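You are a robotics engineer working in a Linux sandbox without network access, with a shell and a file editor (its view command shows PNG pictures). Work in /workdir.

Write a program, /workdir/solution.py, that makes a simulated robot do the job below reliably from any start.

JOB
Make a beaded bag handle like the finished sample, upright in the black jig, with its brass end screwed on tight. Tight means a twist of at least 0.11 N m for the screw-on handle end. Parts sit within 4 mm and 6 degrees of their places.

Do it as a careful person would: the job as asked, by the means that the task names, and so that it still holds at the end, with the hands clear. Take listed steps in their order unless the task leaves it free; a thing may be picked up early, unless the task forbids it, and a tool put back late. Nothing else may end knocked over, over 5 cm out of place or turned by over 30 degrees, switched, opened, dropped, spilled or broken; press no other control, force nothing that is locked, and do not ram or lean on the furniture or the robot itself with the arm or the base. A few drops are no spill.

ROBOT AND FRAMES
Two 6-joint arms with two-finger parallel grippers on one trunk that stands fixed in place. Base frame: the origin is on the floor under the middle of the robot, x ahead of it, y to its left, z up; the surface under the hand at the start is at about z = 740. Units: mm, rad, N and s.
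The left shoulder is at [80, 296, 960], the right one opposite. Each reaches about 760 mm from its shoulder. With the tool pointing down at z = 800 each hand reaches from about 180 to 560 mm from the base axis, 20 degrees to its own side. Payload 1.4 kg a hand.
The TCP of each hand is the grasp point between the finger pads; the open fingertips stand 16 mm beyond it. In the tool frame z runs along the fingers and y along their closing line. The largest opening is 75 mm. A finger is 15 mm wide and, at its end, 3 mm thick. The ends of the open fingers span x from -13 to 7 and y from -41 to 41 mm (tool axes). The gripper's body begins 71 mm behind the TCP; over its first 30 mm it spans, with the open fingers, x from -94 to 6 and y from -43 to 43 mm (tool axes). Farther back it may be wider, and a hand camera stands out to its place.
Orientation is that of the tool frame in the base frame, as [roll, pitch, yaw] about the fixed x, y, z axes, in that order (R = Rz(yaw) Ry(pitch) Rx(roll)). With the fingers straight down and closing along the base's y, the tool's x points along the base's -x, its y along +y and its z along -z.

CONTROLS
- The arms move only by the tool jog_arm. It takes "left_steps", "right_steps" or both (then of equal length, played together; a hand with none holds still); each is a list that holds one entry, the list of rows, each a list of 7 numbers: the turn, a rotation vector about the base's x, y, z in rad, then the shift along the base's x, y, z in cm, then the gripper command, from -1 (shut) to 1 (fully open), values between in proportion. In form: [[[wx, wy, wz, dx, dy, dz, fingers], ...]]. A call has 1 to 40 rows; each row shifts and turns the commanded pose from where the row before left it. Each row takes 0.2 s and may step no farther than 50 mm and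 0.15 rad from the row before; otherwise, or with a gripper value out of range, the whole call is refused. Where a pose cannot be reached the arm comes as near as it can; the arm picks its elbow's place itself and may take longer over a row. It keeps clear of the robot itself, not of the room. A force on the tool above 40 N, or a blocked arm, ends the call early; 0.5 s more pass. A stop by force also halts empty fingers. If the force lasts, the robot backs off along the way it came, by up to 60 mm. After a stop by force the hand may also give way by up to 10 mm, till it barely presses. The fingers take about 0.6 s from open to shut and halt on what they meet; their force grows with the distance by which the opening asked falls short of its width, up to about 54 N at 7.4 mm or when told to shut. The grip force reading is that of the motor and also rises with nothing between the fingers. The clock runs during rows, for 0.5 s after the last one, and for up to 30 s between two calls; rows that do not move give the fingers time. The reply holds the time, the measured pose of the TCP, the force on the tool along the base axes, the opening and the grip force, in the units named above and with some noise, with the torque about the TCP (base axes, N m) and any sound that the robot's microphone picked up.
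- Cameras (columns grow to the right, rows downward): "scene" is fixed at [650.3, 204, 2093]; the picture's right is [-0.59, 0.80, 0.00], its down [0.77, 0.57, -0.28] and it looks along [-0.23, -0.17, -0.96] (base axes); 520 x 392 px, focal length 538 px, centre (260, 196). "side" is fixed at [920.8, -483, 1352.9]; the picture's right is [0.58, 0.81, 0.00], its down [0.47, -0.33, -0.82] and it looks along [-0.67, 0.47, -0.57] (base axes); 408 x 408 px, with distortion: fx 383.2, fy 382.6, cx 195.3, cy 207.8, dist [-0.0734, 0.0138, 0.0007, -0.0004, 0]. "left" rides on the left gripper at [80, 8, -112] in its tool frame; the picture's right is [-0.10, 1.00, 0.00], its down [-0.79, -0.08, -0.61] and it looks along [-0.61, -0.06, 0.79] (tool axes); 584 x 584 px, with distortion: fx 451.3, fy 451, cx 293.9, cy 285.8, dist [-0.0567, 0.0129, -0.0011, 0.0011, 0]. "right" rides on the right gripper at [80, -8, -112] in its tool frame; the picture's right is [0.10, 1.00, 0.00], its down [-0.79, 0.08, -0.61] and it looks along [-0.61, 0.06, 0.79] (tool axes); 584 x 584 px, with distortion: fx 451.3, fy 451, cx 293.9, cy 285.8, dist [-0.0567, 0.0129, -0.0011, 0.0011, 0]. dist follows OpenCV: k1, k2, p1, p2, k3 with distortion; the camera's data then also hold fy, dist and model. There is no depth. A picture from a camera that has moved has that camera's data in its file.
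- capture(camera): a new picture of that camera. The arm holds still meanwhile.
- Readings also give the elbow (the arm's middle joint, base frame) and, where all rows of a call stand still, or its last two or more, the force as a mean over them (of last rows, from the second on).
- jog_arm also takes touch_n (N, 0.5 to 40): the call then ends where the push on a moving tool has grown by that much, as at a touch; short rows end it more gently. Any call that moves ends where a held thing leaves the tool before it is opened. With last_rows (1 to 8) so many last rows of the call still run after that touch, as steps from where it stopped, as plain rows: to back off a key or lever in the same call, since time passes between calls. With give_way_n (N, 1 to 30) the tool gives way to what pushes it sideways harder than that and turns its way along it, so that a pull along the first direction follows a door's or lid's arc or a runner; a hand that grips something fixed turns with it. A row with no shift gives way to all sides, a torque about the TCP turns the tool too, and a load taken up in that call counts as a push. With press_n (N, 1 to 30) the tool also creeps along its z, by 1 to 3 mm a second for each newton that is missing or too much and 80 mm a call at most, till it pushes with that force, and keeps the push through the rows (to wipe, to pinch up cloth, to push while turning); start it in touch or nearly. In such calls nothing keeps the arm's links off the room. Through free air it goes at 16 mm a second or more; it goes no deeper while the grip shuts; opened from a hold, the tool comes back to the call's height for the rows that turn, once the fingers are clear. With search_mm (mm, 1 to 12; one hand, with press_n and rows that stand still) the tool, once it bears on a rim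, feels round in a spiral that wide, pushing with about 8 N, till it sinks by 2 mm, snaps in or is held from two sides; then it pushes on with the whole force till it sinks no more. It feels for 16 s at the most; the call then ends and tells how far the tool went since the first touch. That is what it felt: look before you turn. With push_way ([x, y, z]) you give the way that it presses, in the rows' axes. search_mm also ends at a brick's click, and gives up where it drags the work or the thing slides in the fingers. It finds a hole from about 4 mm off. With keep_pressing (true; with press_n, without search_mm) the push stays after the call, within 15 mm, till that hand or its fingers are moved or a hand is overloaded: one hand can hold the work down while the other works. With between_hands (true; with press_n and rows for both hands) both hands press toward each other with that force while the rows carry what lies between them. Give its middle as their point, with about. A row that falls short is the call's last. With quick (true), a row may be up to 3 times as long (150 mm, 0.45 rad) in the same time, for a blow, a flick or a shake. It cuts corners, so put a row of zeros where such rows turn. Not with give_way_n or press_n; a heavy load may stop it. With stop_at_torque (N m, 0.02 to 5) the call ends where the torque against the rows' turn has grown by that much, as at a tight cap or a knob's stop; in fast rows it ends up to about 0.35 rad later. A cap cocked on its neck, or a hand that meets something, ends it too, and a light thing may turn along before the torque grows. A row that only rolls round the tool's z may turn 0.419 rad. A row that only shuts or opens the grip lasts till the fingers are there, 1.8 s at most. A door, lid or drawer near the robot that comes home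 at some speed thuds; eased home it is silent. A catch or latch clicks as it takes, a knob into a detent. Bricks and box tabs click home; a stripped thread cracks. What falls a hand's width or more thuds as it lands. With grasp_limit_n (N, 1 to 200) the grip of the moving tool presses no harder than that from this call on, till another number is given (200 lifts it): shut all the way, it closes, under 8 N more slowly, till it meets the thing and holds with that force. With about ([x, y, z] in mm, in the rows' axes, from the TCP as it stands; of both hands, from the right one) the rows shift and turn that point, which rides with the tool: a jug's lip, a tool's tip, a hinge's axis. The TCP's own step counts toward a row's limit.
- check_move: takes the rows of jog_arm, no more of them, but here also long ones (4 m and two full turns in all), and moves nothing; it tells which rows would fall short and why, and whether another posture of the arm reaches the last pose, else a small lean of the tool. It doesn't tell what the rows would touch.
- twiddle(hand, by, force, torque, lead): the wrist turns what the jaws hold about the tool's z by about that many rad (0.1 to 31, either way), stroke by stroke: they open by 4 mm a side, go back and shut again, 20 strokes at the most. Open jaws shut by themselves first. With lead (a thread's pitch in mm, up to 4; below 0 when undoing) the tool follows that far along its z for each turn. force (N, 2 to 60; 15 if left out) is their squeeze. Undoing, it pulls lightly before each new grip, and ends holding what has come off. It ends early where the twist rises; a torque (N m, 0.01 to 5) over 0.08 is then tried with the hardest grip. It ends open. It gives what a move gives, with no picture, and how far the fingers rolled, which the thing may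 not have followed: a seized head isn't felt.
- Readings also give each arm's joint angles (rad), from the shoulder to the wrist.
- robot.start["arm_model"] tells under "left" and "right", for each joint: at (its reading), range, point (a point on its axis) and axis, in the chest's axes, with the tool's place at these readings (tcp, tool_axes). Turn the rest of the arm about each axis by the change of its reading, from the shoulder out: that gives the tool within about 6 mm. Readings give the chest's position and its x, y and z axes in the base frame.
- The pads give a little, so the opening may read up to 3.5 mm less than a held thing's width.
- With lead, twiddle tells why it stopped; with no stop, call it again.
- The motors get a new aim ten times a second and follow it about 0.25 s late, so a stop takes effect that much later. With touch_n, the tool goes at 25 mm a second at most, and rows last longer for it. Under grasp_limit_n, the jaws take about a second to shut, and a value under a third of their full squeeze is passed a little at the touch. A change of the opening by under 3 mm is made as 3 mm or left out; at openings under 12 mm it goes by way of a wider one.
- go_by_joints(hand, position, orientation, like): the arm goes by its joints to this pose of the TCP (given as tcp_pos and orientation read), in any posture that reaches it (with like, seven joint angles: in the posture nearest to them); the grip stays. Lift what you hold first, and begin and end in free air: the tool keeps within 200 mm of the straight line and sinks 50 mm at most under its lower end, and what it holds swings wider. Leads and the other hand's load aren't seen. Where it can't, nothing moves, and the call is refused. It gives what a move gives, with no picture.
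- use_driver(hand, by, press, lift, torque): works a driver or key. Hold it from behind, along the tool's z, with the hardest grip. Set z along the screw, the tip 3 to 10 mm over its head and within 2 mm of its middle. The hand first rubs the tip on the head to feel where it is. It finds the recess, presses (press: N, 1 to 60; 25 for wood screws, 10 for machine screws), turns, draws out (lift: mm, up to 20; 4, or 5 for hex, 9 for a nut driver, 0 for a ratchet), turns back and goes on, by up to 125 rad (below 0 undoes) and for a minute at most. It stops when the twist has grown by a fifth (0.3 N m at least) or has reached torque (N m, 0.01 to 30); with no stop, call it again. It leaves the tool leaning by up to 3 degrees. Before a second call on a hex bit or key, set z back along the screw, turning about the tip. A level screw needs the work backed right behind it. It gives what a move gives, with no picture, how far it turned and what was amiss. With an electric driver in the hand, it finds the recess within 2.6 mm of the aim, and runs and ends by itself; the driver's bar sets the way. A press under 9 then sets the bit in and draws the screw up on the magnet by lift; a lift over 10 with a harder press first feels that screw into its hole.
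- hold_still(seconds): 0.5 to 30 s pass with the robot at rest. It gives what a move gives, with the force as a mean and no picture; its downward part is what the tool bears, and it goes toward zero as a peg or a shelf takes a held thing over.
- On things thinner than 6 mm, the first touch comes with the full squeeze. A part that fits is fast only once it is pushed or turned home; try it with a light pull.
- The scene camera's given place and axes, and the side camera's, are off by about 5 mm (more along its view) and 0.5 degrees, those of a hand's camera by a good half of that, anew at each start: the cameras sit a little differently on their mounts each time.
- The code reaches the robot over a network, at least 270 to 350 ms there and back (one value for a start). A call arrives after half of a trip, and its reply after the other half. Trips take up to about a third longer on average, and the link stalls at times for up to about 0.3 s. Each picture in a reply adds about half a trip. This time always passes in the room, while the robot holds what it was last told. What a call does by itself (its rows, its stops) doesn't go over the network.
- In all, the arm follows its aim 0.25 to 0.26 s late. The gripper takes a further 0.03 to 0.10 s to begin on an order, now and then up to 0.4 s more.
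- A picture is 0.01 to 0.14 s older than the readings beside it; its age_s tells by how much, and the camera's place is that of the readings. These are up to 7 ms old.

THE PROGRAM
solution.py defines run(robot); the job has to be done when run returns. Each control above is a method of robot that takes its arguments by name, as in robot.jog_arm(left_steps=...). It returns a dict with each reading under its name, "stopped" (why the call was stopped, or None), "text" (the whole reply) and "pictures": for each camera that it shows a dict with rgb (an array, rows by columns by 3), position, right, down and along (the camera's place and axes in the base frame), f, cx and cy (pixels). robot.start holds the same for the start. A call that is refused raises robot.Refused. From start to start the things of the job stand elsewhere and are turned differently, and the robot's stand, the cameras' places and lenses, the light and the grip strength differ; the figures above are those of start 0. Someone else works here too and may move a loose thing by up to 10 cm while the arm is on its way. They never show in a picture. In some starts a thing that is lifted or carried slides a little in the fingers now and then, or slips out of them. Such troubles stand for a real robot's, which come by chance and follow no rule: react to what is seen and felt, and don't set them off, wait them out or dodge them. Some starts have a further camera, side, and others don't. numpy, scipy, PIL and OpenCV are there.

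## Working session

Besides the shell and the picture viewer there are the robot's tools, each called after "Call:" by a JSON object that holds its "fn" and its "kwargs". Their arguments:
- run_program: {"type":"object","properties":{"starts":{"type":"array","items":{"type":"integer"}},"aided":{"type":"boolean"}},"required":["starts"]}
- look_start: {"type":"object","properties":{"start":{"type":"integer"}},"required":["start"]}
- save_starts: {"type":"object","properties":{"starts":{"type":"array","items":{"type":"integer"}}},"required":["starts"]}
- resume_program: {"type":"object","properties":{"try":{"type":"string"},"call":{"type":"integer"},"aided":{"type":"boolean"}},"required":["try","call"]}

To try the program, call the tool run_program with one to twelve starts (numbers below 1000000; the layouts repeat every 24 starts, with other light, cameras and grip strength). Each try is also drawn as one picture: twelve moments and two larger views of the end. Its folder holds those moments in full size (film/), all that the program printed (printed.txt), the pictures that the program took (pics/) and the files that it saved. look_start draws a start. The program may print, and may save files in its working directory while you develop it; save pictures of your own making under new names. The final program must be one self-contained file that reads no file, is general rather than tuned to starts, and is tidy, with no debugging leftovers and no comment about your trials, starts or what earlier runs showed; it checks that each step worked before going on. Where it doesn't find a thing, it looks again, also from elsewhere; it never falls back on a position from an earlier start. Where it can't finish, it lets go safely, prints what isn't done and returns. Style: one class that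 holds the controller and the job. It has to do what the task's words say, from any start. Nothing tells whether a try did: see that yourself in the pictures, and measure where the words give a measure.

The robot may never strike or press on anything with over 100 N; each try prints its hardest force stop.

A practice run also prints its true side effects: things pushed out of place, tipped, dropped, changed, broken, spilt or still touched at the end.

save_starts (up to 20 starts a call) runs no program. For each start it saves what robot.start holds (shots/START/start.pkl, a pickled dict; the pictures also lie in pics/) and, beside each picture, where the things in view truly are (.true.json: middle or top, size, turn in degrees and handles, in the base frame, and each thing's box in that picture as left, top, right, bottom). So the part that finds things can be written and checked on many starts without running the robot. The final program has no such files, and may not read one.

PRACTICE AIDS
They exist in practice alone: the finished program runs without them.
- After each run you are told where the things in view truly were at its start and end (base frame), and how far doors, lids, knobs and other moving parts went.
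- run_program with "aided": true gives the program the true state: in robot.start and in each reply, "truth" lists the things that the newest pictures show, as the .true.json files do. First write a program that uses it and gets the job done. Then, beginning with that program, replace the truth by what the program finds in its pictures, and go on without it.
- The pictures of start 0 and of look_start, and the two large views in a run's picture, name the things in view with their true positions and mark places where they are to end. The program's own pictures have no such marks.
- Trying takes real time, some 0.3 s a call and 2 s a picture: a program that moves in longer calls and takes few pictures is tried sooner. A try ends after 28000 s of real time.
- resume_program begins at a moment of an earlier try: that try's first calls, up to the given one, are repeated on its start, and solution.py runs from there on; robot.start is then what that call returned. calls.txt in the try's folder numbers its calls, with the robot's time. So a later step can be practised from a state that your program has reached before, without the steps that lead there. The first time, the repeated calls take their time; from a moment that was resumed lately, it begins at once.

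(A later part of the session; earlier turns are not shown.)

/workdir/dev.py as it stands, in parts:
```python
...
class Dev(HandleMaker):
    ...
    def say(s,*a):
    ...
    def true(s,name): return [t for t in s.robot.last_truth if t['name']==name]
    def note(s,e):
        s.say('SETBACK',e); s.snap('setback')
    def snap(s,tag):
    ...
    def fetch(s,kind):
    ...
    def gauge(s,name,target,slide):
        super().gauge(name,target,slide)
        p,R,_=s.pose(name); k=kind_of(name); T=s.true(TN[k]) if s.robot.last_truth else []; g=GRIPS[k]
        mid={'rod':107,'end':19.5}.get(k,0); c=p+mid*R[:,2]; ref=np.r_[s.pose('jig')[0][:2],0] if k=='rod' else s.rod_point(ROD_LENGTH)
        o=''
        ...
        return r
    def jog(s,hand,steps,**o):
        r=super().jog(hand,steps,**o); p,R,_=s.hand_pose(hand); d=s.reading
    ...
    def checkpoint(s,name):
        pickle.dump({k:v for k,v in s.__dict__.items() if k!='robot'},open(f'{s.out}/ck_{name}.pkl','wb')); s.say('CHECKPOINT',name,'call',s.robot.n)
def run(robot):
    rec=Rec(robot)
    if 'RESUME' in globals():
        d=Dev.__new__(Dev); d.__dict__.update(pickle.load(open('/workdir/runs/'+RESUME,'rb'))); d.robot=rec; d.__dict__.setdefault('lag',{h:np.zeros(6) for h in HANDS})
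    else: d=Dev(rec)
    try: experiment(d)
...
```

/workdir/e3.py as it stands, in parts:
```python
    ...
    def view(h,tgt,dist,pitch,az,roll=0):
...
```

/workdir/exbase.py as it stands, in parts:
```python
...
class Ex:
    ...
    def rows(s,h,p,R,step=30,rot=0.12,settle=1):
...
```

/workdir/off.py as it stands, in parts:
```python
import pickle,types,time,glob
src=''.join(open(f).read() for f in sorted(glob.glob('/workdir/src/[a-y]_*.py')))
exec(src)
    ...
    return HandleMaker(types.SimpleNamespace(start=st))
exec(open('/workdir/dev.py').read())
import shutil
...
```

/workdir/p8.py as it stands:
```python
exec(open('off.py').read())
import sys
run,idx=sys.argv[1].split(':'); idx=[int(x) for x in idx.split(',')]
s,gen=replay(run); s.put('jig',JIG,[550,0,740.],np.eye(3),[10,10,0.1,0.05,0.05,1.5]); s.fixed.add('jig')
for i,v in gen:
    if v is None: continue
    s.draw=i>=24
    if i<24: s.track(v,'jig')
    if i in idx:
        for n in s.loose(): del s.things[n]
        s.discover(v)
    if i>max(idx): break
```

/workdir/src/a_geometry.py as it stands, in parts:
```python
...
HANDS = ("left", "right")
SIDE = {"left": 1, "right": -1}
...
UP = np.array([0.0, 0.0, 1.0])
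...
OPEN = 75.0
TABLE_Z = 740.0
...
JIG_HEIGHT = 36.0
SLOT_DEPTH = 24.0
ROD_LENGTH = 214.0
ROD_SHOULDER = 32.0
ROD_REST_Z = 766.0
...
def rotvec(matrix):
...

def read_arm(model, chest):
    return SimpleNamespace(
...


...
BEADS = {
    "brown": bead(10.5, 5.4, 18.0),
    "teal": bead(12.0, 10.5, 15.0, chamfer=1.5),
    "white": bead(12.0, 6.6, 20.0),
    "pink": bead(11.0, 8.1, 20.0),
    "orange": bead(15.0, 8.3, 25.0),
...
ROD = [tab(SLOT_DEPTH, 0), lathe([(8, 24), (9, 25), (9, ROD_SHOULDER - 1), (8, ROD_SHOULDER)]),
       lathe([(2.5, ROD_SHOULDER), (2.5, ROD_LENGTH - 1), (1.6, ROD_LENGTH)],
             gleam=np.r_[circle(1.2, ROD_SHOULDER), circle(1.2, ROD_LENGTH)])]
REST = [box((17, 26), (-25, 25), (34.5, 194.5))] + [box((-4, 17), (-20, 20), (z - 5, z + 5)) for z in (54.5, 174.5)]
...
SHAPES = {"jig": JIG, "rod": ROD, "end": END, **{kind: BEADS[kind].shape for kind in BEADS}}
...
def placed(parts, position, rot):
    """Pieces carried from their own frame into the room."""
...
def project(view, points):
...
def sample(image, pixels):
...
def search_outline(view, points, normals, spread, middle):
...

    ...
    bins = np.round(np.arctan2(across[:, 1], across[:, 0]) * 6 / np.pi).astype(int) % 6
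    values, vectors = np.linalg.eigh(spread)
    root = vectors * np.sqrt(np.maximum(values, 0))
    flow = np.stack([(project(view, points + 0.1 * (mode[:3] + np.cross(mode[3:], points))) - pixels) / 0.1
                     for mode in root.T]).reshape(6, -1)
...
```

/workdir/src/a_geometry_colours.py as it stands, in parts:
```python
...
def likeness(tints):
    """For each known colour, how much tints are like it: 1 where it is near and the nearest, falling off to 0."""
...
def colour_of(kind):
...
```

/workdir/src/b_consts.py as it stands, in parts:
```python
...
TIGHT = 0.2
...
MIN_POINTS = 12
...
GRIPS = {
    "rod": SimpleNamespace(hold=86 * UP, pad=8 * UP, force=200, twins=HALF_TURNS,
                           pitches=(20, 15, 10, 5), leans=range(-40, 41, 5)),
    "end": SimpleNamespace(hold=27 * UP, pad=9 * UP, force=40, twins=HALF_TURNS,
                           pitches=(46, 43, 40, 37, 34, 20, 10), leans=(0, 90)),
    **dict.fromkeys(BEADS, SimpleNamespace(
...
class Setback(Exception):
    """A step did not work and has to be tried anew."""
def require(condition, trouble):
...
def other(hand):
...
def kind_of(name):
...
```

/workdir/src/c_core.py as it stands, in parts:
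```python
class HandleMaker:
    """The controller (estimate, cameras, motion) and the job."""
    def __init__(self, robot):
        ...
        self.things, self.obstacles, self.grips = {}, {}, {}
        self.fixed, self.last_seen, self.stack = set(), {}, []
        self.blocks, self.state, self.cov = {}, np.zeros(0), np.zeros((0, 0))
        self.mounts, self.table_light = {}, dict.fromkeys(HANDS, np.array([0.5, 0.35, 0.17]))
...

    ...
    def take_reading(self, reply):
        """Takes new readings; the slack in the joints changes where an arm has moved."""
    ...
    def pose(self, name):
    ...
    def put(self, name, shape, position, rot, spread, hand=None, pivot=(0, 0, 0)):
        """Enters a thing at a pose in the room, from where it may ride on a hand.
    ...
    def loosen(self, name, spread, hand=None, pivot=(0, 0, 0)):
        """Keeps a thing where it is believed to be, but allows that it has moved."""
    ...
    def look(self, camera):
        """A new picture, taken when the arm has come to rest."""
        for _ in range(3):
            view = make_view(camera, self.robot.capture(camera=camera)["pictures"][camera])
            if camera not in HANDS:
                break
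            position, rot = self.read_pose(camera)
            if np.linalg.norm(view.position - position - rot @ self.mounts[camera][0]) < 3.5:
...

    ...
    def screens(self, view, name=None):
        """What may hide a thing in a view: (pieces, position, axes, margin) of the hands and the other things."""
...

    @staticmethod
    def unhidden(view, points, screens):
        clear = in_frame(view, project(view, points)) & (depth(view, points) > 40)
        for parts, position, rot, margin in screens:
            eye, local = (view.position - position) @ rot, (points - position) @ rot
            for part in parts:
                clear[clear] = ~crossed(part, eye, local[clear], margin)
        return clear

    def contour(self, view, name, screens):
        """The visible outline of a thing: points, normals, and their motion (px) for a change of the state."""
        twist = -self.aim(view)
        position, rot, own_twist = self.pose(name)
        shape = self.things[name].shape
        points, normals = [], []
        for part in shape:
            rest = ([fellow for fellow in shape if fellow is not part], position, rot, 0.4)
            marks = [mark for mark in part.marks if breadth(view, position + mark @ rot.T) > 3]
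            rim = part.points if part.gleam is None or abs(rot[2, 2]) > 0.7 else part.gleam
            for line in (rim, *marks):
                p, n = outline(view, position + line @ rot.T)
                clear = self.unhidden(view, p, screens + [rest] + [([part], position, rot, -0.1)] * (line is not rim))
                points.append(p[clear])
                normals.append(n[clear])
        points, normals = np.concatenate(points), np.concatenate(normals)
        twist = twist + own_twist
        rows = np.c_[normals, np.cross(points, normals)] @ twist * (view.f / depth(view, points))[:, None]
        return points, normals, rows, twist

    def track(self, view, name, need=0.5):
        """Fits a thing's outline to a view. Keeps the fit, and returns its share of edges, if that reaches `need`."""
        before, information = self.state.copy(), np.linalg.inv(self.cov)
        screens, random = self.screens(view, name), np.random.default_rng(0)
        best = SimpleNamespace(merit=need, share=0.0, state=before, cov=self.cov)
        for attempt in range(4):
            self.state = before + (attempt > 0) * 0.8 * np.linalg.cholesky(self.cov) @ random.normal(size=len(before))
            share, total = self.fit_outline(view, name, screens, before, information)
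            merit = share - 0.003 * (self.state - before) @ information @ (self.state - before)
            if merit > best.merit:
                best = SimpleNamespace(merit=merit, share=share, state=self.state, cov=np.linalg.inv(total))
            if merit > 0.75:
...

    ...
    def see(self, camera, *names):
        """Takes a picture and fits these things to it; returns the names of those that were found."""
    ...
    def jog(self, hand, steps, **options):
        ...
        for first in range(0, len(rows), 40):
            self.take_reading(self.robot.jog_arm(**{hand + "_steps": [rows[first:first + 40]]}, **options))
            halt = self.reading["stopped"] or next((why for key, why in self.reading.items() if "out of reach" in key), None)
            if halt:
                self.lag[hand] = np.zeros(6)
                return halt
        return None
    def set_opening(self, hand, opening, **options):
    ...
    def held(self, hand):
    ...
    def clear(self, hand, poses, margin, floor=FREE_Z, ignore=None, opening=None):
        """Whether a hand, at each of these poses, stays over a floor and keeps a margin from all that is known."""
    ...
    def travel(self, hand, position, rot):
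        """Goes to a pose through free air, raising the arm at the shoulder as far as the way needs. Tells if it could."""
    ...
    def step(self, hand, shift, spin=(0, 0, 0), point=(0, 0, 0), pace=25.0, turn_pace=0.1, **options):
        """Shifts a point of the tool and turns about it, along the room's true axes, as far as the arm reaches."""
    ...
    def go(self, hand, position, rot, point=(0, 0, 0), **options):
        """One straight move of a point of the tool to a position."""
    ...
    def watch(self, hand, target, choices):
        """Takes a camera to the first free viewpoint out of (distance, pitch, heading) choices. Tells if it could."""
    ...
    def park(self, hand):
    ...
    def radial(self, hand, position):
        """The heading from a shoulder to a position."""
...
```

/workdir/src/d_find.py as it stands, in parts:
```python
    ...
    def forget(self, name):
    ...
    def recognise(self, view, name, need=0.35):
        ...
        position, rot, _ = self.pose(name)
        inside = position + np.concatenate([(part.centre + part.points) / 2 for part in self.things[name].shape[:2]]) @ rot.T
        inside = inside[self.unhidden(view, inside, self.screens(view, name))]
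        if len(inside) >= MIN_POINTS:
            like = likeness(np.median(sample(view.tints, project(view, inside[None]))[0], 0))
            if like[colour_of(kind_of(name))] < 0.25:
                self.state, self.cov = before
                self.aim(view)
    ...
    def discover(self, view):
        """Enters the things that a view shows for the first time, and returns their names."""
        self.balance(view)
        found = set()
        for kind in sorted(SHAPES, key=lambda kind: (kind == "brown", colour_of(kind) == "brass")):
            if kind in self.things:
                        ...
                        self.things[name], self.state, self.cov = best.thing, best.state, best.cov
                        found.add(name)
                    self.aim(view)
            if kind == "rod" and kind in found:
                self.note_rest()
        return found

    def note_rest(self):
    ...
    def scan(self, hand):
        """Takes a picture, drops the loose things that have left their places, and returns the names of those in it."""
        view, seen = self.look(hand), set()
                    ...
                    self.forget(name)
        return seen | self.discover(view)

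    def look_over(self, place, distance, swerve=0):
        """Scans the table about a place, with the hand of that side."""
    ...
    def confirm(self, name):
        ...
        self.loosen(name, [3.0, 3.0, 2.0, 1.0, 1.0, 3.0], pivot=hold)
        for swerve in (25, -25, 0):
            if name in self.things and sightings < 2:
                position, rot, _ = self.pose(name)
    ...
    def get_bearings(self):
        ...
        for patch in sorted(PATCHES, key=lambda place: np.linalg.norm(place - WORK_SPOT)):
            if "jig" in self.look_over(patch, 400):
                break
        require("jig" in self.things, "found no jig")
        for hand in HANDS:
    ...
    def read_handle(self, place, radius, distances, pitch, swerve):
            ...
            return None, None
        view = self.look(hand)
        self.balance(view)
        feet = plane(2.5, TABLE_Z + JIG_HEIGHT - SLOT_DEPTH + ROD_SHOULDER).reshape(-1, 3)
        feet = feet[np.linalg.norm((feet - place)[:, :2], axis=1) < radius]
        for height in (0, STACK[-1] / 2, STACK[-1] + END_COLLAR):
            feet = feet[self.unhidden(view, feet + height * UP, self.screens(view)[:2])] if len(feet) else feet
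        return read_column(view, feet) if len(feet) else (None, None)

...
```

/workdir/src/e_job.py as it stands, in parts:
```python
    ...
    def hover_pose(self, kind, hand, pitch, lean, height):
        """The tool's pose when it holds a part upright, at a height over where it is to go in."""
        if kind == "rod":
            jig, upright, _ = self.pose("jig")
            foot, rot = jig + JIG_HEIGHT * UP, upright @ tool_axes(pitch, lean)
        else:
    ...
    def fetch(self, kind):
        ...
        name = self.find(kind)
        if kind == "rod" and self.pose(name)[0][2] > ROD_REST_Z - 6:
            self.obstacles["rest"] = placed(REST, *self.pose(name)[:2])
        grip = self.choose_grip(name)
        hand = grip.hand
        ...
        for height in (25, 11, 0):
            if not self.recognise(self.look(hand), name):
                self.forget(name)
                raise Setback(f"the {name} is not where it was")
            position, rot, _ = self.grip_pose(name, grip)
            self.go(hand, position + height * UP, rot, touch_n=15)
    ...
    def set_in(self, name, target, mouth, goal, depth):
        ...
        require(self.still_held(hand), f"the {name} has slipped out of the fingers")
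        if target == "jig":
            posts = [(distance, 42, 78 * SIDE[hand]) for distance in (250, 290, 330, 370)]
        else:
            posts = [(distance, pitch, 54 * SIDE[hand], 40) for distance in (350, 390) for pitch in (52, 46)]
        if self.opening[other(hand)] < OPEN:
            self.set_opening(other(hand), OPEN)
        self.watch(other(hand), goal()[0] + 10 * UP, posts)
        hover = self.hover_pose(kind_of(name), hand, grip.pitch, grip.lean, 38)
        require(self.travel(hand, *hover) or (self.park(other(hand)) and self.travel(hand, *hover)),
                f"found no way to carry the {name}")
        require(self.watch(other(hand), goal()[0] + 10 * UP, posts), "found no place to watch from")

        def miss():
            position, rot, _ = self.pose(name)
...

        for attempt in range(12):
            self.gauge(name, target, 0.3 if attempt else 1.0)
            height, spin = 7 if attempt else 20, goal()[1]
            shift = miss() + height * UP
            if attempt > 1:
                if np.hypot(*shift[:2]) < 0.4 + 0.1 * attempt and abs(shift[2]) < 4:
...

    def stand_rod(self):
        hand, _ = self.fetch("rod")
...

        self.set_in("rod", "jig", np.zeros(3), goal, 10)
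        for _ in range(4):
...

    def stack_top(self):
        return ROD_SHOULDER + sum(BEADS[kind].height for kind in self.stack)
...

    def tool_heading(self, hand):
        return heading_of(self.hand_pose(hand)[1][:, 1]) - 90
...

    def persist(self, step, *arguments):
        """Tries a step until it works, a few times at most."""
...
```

```bash
cd /workdir && sed -i 's/key=lambda kind: (kind == "brown", colour_of(kind) == "brass")/key=lambda kind: (kind == "white", colour_of(kind) == "brass")/' src/d_find.py && sed -i '/view.stripe = /d' src/a_geometry_colours.py && python3 - <<'E'
f='/workdir/dev.py'; s=open(f).read()
s=s.replace("    def jog(s,hand","""    def recognise(s,view,name,need=0.35):
        s.last_share=0; r=super().recognise(view,name,need)
        if s.last_share and not r: s.say('  COLOUR REJECT',name)
        return r
    def scan(s,hand):
        s.say('SCAN',hand); r=super().scan(hand); s.say('  seen',*sorted(r)); return r
    def read_handle(s,*a):
        r=super().read_handle(*a); s.say('SAMPLE',r); return r
    def jog(s,hand""").replace("        p,R,_=s.pose(name)\n        if s.draw:","        p,R,_=s.pose(name); s.last_share=r\n        if s.draw:")
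open(f,'w').write(s)
E
for a in 029_start11:27,42,50,64 029_start36:40,42 029_start53:50 029_start23:64 029_start14:72; do python3 p8.py $a; echo $a; sed -E 's/ +/ /g' runs/off/dbg.txt | grep -E " rod| end" | sed -E 's/ px.*pos/ /; s/ d \[.*yaw/ yaw/' | cut -c1-90;  rm -rf runs/offc_${a%%:*}; cp -r runs/off runs/offc_${a%%:*}; done
```

```text
029_start11:27,42,50,64
[27] track right rod 0.89 (0.88 n=302)  [ 377.73 -367.07 765.98] yaw 148.9
[27] COLOUR REJECT rod
[27] track right end 0.99 (1.00 n=90)  [ 656.77 -223.5 739.96] yaw -33.7
[27] track right end 0.00 (0.31 n=87)  [ 666.4 -221.6 740. ] yaw 45.0
[27] track right end 0.97 (0.98 n=90)  [ 656.63 -224.07 739.96] yaw -34.8
[27] track right end 0.96 (0.98 n=90)  [ 656.56 -224.53 739.96] yaw 144.9
[42] track right rod 0.94 (0.94 n=208)  [ 378.99 -366.06 766.01] yaw 149.4
[42] COLOUR REJECT rod
[42] track right end 0.00 (0.15 n=114)  [ 390.4 -351.2 740. ] yaw 0.0
[42] track right end 0.00 (0.15 n=97)  [ 390.4 -351.2 740. ] yaw 45.0
[42] track right end 0.00 (0.19 n=114)  [ 390.4 -351.2 740. ] yaw -45.0
[42] track right end 0.00 (0.20 n=96)  [ 390.4 -351.2 740. ] yaw 90.0
[50] track right rod 0.93 (0.92 n=293)  [ 377.2 -367.61 766.34] yaw 150.4
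[50] COLOUR REJECT rod
[50] track right end 0.00 (0.23 n=81)  [ 388. -353.6 740. ] yaw 0.0
[50] track right end 0.00 (0.33 n=91)  [ 388. -353.6 740. ] yaw 45.0
[50] track right end 0.00 (0.33 n=81)  [ 388. -353.6 740. ] yaw -45.0
[50] track right end 0.00 (0.25 n=91)  [ 388. -353.6 740. ] yaw 90.0
[64] track left end 0.00 (0.28 n=75)  [ 647.2 -202.4 740. ] yaw 0.0
[64] track left end 0.00 (0.30 n=60)  [ 647.2 -202.4 740. ] yaw 45.0
[64] track left end 0.00 (0.26 n=66)  [ 647.2 -202.4 740. ] yaw -45.0
[64] track left end 0.00 (0.31 n=62)  [ 647.2 -202.4 740. ] yaw 90.0
029_start36:40,42
[40] track right rod 0.95 (0.96 n=193)  [ 383.49 -372.91 765.72] yaw 166.5
[40] COLOUR REJECT rod
[40] track right end 0.00 (0.21 n=100)  [ 390.4 -356. 740. ] yaw 0.0
[40] track right end 0.00 (0.22 n=74)  [ 390.4 -356. 740. ] yaw 45.0
[40] track right end 0.00 (0.31 n=72)  [ 390.4 -356. 740. ] yaw -45.0
[40] track right end 0.00 (0.09 n=86)  [ 390.4 -356. 740. ] yaw 90.0
[42] track right rod 0.94 (0.94 n=232)  [ 382.4 -372.04 765.84] yaw 165.6
[42] COLOUR REJECT rod
[42] track right end 0.96 (1.00 n=59)  [ 510.56 -122.09 740.02] yaw 23.2
[42] track right end 0.95 (1.00 n=62)  [ 511. -121.79 740.02] yaw 26.3
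[42] track right end 0.71 (0.71 n=56)  [ 512.38 -121.47 740.01] yaw -46.5
[42] track right end 0.80 (0.80 n=54)  [ 512.91 -121.56 740. ] yaw 87.2
029_start53:50
[50] track right rod 0.97 (0.97 n=235)  [ 500.58 -289.01 765.45] yaw -166.7
[50] COLOUR REJECT rod
[50] track right end 0.00 (0.33 n=104)  [ 498.4 -269.6 740. ] yaw 0.0
[50] track right end 0.00 (0.22 n=103)  [ 498.4 -269.6 740. ] yaw 45.0
[50] track right end 0.00 (0.30 n=89)  [ 498.4 -269.6 740. ] yaw -45.0
[50] track right end 0.00 (0.25 n=93)  [ 498.4 -269.6 740. ] yaw 90.0
029_start23:64
[64] track left end 0.73 (0.72 n=88)  [ 760.48 -116.82 739.89] yaw 18.1
[64] track left end 0.00 (0.27 n=74)  [ 764.8 -116. 740. ] yaw 45.0
[64] track left end 0.00 (0.43 n=95)  [ 764.8 -116. 740. ] yaw -45.0
[64] track left end 0.00 (0.36 n=87)  [ 764.8 -116. 740. ] yaw 90.0
029_start14:72
[72] track right rod 0.88 (0.89 n=293)  [ 420.14 -288.43 766.51] yaw -152.2
[72] track right end 0.00 (0.22 n=63)  [ 558.4 -166.4 740. ] yaw 90.0
```

```bash
cd /workdir && python3 - <<'E'
def sub(f,a,b,n=1):
    s=open(f).read(); assert s.count(a)>=1,(f,a); s=s.replace(a,b) if n==0 else s.replace(a,b,n); open(f,'w').write(s)
g,c,k,d,e=['/workdir/src/'+x for x in ('a_geometry.py','b_consts.py','c_core.py','d_find.py','e_job.py')]
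sub(d,'''        inside = position + np.concatenate([(part.centre + part.points) / 2 for part in self.things[name].shape[:2]]) @ rot.T
        inside = inside[self.unhidden(view, inside, self.screens(view, name))]
        if len(inside) >= MIN_POINTS:
            like = likeness(np.median(sample(view.tints, project(view, inside[None]))[0], 0))
            if like[colour_of(kind_of(name))] < 0.25:
''','''        inside = np.concatenate([0.3 * part.centre + 0.7 * part.points[np.linspace(0, len(part.points) - 1, 40, dtype=int)]
                                 for part in self.things[name].shape[:2]]) @ rot.T + position
        inside = inside[self.unhidden(view, inside, self.screens(view, name))]
        if len(inside) >= MIN_POINTS:
            if likeness(sample(view.tints, project(view, inside[None])))[colour_of(kind_of(name))].mean() < 0.15:
''')
# scan / confirm: count only true recognitions
sub(d,'''        """Takes a picture, drops the loose things that have left their places, and returns the names of those in it."""''',
'''        """Takes a picture, drops the loose things that have left their places and enters new ones.

        Returns the names of those that it has found where they were."""''')
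sub(d,"        return seen | self.discover(view)\n","        self.discover(view)\n        return seen\n")
sub(d,'''        """Enters the things that a view shows for the first time, and returns their names."""
        self.balance(view)
        found = set()
''','''        """Enters the things that a view shows for the first time."""
        self.balance(view)
''')
sub(d,"                        found.add(name)\n","")
sub(d,'''            if kind == "rod" and kind in found:
                self.note_rest()
        return found
''','''            if kind == "rod" and kind in self.things:
                self.note_rest()
''')
sub(d,"for swerve in (25, -25, 0):\n            if name in self.things and sightings < 2:","for swerve in (25, -25, 0, 45):\n            if name in self.things and sightings < 2:")
sub(d,'''            if "jig" in self.look_over(patch, 400):
                break
''','''            if "jig" not in self.things:
                self.look_over(patch, 400)
''')
# job
sub(e,'''        if kind == "rod" and self.pose(name)[0][2] > ROD_REST_Z - 6:
            self.obstacles["rest"] = placed(REST, *self.pose(name)[:2])
''','''        if kind == "rod":
            self.note_rest()
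''')
sub(e,'''            if not self.recognise(self.look(hand), name):
                self.forget(name)
                raise Setback(f"the {name} is not where it was")
''','''            view = self.look(hand)
            if not self.recognise(view, name):
                self.loosen(name, [4.0, 4.0, 3.0, 2.0, 2.0, 6.0], pivot=GRIPS[kind].hold)
                if not self.recognise(view, name):
                    self.forget(name)
                    raise Setback(f"the {name} is not where it was")
''')
sub(e,'''        if target == "jig":
            posts = [(distance, 42, 78 * SIDE[hand]) for distance in (250, 290, 330, 370)]
        else:
            posts = [(distance, pitch, 54 * SIDE[hand], 40) for distance in (350, 390) for pitch in (52, 46)]
        if self.opening[other(hand)] < OPEN:
            self.set_opening(other(hand), OPEN)
        self.watch(other(hand), goal()[0] + 10 * UP, posts)
''','''        if target == "jig":
            posts = [[(distance, 42, heading * SIDE[hand]) for distance in (250, 290, 330, 370)] for heading in (52, 78)]
        else:
            posts = [[(distance, pitch, 54 * SIDE[hand], 40) for distance in (350, 390) for pitch in (52, 46)]]
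        if self.opening[other(hand)] < OPEN:
            self.set_opening(other(hand), OPEN)
        self.watch(other(hand), goal()[0] + 10 * UP, posts[0])
''')
sub(e,'''        require(self.watch(other(hand), goal()[0] + 10 * UP, posts), "found no place to watch from")

''','''
''')
sub(e,'''        for attempt in range(12):
            self.gauge(name''','''        for attempt in range(12):
            if attempt < len(posts):
                choices = sum(posts[attempt:], [])
                require(self.watch(other(hand), goal()[0] + 10 * UP, choices), "found no place to watch from")
            self.gauge(name''')
sub(e,'''        for _ in range(3):
            self.step(hand, (miss()[2] - depth - 1.5) * UP, pace=4.0, touch_n=14)
            self.gauge(name, target, 0.3)
            require(np.hypot(*miss()[:2]) < 3.0, f"the {name} went past its place")
''','''        for push in range(4):
            self.step(hand, miss() * [push > 0, push > 0, 1] - (depth + 1.5) * UP, pace=4.0, touch_n=14)
            self.gauge(name, target, 0.3)
            require(np.hypot(*miss()[:2]) < 4.0, f"the {name} went past its place")
''')
a=open(e).read(); i=a.index('        self.set_in("rod", "jig", np.zeros(3), goal, 10)'); j=a.index('    def stack_top')
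a=a[:i]+'''        self.set_in("rod", "jig", np.zeros(3), goal, 12)
        for _ in range(3):
            self.step(hand, (goal()[0][2] - SLOT_DEPTH - self.pose("rod")[0][2]) * UP, pace=4.0, touch_n=12)
            self.let_go(hand, 16.0)
            self.loosen("rod", [1.0, 1.0, 6.0, 2.0, 2.0, 3.0], pivot=20 * UP)
            require("rod" in self.see(other(hand), "jig", "rod"), "lost sight of the rod")
            if self.pose("rod")[0][2] < goal()[0][2] - SLOT_DEPTH + 2.0:
                break
            self.shut_on(hand, "rod", self.grips[hand].width)
        else:
            raise Setback("the rod does not go down into the jig")
        self.set_opening(hand, 30.0)
        self.back_off(hand)
        self.put("rod", ROD, goal()[0] - SLOT_DEPTH * UP, self.pose("jig")[1], [0.6, 0.6, 0.8, 1.2, 1.2, 2.0], pivot=20 * UP)
        if not (self.see(hand, "rod") | self.see(other(hand), "jig", "rod")) - {"jig"}:
            self.forget("rod")
            raise Setback("the rod does not stand in the jig")
        self.fixed.add("rod")

'''+a[j:]
open(e,'w').write(a)
E
grep -n "def recover" -A45 src/e_job.py | head -5
```

```text
311:    def recover(self):
312-        """After a setback: empty hands open, and both get into free air."""
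313-        for hand in HANDS:
314-            if not self.still_held(hand) or self.held(hand) in self.fixed:
315-                self.let_go(hand, max(self.opening[hand], 44.0))
```

```bash
cd /workdir && python3 - <<'E'
def sub(f,a,b,n=1):
    s=open(f).read(); assert s.count(a)>=1,(f,a); s=s.replace(a,b) if n==0 else s.replace(a,b,n); open(f,'w').write(s)
g,c,k,d,e=['/workdir/src/'+x for x in ('a_geometry.py','b_consts.py','c_core.py','d_find.py','e_job.py')]
a=open(e).read(); i=a.index('    def stand_rod(self):'); j=a.index('    def tool_heading')
a=a[:i]+'''    def install(self, kind, put_in):
        """Fetches a part and puts it in. Returns the hand, empty and drawn back, once the part has left it in any way."""
        hand, name = self.fetch(kind)
        try:
            put_in(hand, name)
        except Setback as setback:
            if self.still_held(hand):
                raise
            self.report(setback)
        self.let_go(hand, self.grips[hand].width + 20)
        self.back_off(hand)
        if name in self.things:
            self.forget(name)
        return hand

    def shows_at(self, hand, name, position, rot, spread):
        """Whether a part sits at a pose on the jig or the rod, as the other hand sees it, or this one from any side."""
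        self.put(name, SHAPES[kind_of(name)], position, rot, spread, pivot=20 * UP * (name == "rod"))
        target = position + 80 * UP * (name == "rod")
        for camera, swerve in ((other(hand), None), (hand, 0), (hand, 35), (hand, -35)):
            heading = self.radial(hand, target) + (swerve or 0)
            if swerve is None or self.watch(hand, target, [(280, pitch, heading) for pitch in (40, 50)]):
                if (self.track if name == "rod" else self.recognise)(self.look(camera), name, 0.45):
                    return True
        self.forget(name)
        return False

    def rod_seat(self):
        position, rot, _ = self.pose("jig")
        return position + (JIG_HEIGHT - SLOT_DEPTH) * UP, rot

    def lower_rod(self, hand, name):
        def goal():
            seat, rot = self.rod_seat()
            return seat + SLOT_DEPTH * UP, rotvec(rot @ self.pose(name)[1].T)

        self.set_in(name, "jig", np.zeros(3), goal, 12)
        for _ in range(3):
            self.step(hand, (self.rod_seat()[0] - self.pose(name)[0]) * UP, pace=4.0, touch_n=12)
            self.let_go(hand, 16.0)
            self.loosen(name, [1.0, 1.0, 6.0, 2.0, 2.0, 3.0], pivot=20 * UP)
            require(name in self.see(other(hand), "jig", name), "lost sight of the rod")
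            if self.pose(name)[0][2] < self.rod_seat()[0][2] + 2.0:
                return
            self.shut_on(hand, name, self.grips[hand].width)
        raise Setback("the rod does not go down into the jig")

    def stand_rod(self):
        hand = self.install("rod", self.lower_rod)
        require(self.shows_at(hand, "rod", *self.rod_seat(), [0.6, 0.6, 0.8, 1.2, 1.2, 2.0]), "the rod is not in the jig")
        self.fixed.add("rod")
        self.see(hand, "rod")

    def stack_top(self):
        return ROD_SHOULDER + sum(BEADS[kind].height for kind in self.stack)

    def onto_rod(self, name, mouth, depth):
        def goal():
            return self.rod_point(ROD_LENGTH), np.cross(self.pose(name)[1][:, 2], self.pose("rod")[1][:, 2])

        self.loosen("rod", [0.3, 0.3, 0.3, 0.7, 0.7, 0.5], pivot=20 * UP)
        self.set_in(name, "rod", mouth, goal, depth)

    def thread_bead(self, kind):
        half = BEADS[kind].height / 2
        seat = self.stack_top() + half

        def slide_down(hand, name):
            self.onto_rod(name, -half * UP, 10)
            self.step(hand, self.rod_point(max(seat + 2, ROD_LENGTH - 82)) - self.pose(name)[0], pace=12.0)

        hand, name = self.install(kind, slide_down), f"{kind} bead on the rod"
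        pose = self.rod_point(seat), self.pose("rod")[1]
        require(self.shows_at(hand, name, *pose, [1.2, 1.2, 1.5, 1.5, 1.5, 1.0]), f"there is no {name}")
        del self.things[name]
        self.obstacles.setdefault("stack", []).extend(placed(SHAPES[kind], *pose))
        self.stack.append(kind)

'''+a[j:]
i=a.index('    def persist(self')
a=a[:i]+'''    @staticmethod
    def report(setback):
        print(f"Setback: {setback}.")

    def persist(self, step, *arguments):
        """Tries a step until it works, a few times at most."""
        for tries_left in range(5, -1, -1):
            try:
                return step(*arguments)
            except Setback as setback:
                self.report(setback)
                self.recover()
                if not tries_left:
                    raise

    def inspect(self, order):
        """Looks whether the handle in the jig is like the sample."""
        for hand in HANDS:
            self.park(hand)
        require(any(self.read_handle(self.rod_point(130), 25, (340, 380, 420), 40, swerve)[1] == order
                    for swerve in (0, 25, -25)), "the handle does not look like the sample")

    def clear_away(self):
        """Puts back what a hand still holds, and takes both hands clear."""
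        self.recover()
        for hand in filter(self.held, HANDS):
            self.park(other(hand))
            position, rot = self.grips[hand].source
            require(self.travel(hand, position + 55 * UP, rot), f"found no way to put the {self.held(hand)} back")
            self.go(hand, position, rot, touch_n=12)
            self.let_go(hand, self.grips[hand].width + 18)
            self.step(hand, 60 * UP)
        for hand in HANDS:
            self.park(hand)

    def make(self):
        to_do = ["standing the rod in the jig", "threading the beads", "screwing the end on tight", "the last check"]
        try:
            self.persist(self.get_bearings)
            order = self.persist(self.read_sample)
            for side in SIDE.values():
                self.persist(self.look_over, np.array([500, 230 * side, TABLE_Z]), 400)
            self.persist(self.stand_rod)
            del to_do[0]
            for kind in order:
                self.persist(self.thread_bead, kind)
            del to_do[0]
            twist = self.persist(self.screw_on_end)
            del to_do[0]
            self.inspect(order)
            print(f"Done: {', '.join(order)}, and the brass end tight with {twist:.2f} N m.")
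        except Setback as setback:
            print(f"Not done: {', '.join(to_do)} ({setback}).")
        try:
            self.persist(self.clear_away)
        except Setback as setback:
            print(f"Not done: clearing away ({setback}).")
'''
open(e,'w').write(a)
sub(k,'''            self.take_reading(self.robot.jog_arm(**{hand + "_steps": [rows[first:first + 40]]}, **options))
''','''            try:
                self.take_reading(self.robot.jog_arm(**{hand + "_steps": [rows[first:first + 40]]}, **options))
            except self.robot.Refused as refusal:
                raise Setback(f"a move was refused: {refusal}") from refusal
''')
sub(k,"0.8 * np.linalg.cholesky(self.cov) @ random.normal(size=len(before))","0.8 * root_of(self.cov) @ random.normal(size=len(before))")
sub(g,'''    values, vectors = np.linalg.eigh(spread)
    root = vectors * np.sqrt(np.maximum(values, 0))
''','''    root = root_of(spread)
''')
sub(g,'''def read_arm(''','''def root_of(covariance):
    values, vectors = np.linalg.eigh(covariance)
    return vectors * np.sqrt(np.maximum(values, 0))


def read_arm(''')
sub(k,"            self.state = before + (attempt > 0) * 0.8 * root_of(self.cov) @ random.normal(size=len(before))","            self.state = before + (0.8 * root_of(self.cov) @ random.normal(size=len(before)) if attempt else 0)")
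open('/workdir/src/z_run.py','w').write('''

def run(robot):
    HandleMaker(robot).make()
''')
f='/workdir/dev.py'
sub(f,"    def note(s,e):\n        s.say('SETBACK',e); s.snap('setback')","    def report(s,e):\n        print('SETBACK',e); s.say('SETBACK',e); s.snap('setback')\n    def thread_bead(s,kind):\n        if not s.stack: s.checkpoint('rod')\n        return super().thread_bead(kind)\n    def screw_on_end(s):\n        if 'end' not in s.fixed and not any(map(s.held,HANDS)): s.checkpoint('beads')\n        return super().screw_on_end()")
E
cat > release.sh <<'E'
#!/bin/bash
cd /workdir; cat src/[a-z]_*.py > solution.py; python3 -m py_compile solution.py
E
chmod +x release.sh; sed -n '/def turn_end/,/def recover/p' src/e_job.py
```

```text
    def turn_end(self, hand, degrees, **options):
        """Turns the brass end clockwise, pressing lightly. Returns why it stopped early, and the twist after it."""
        halt = self.step(hand, -degrees / 90 * UP, -degrees * DEG * UP, self.in_tool("end", np.zeros(3)), turn_pace=0.1, **options)
        return halt, self.reading[hand + "_torque"][2]

    def screw_on_end(self):
        """Screws the brass end on by quarter turns about the rod, and returns the twist that it took at last."""
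        if "end" not in self.fixed:
            self.screwing, _ = self.fetch("end")
            self.onto_rod("end", np.zeros(3), 5.5)
            self.fixed.add("end")
        hand, free = self.screwing, []
        lowest = self.radial(hand, self.rod_point(ROD_LENGTH)) - 44
        for _ in range(60):
            if not self.held(hand):
                self.take_end_anew(hand, lowest + 96)
            halt, twist = self.turn_end(hand, self.tool_heading(hand) - lowest, stop_at_torque=TIGHT)
            idle = np.median(free) if free else 0.05
            for _ in range(3 if halt else 0):
                twist = self.turn_end(hand, 4)[1]
                if twist - idle > TIGHT:
                    break
            self.let_go(hand, 44.0)
            gap = self.pose("end")[0][2] - self.rod_point(self.stack_top())[2]
            if twist - idle > TIGHT and gap < 3.0:
                self.back_off(hand)
                return twist - idle
            free += [twist] * (not halt)
        raise Setback("the brass end does not get tight")

    # ------------------------------------------------------------ the whole job

    def recover(self):
```

```bash
cd /workdir && python3 - <<'E'
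def sub(f,a,b,n=1):
    s=open(f).read(); assert s.count(a)>=1,(f,a); s=s.replace(a,b) if n==0 else s.replace(a,b,n); open(f,'w').write(s)
g,c,k,d,e=['/workdir/src/'+x for x in ('a_geometry.py','b_consts.py','c_core.py','d_find.py','e_job.py')]
sub(e,'''        for _ in range(60):
            if not self.held(hand):
                self.take_end_anew(hand, lowest + 96)
            halt, twist = self.turn_end(hand, self.tool_heading(hand) - lowest, stop_at_torque=TIGHT)
''','''        for stroke in range(60):
            if not self.held(hand):
                self.take_end_anew(hand, lowest + 96)
            degrees = max(self.tool_heading(hand) - lowest - 24 * (stroke == 0), 10)
            halt, twist = self.turn_end(hand, degrees, stop_at_torque=TIGHT)
''')
sub(k,"        self.fixed, self.last_seen, self.stack = set(), {}, []\n","        self.fixed, self.last_seen, self.stack, self.screwing = set(), {}, [], None\n")
E
./build.sh x13.py && python3 p8.py 029_start11:27,42,50 && grep -c REJECT runs/off/dbg.txt
```

```text
0
```

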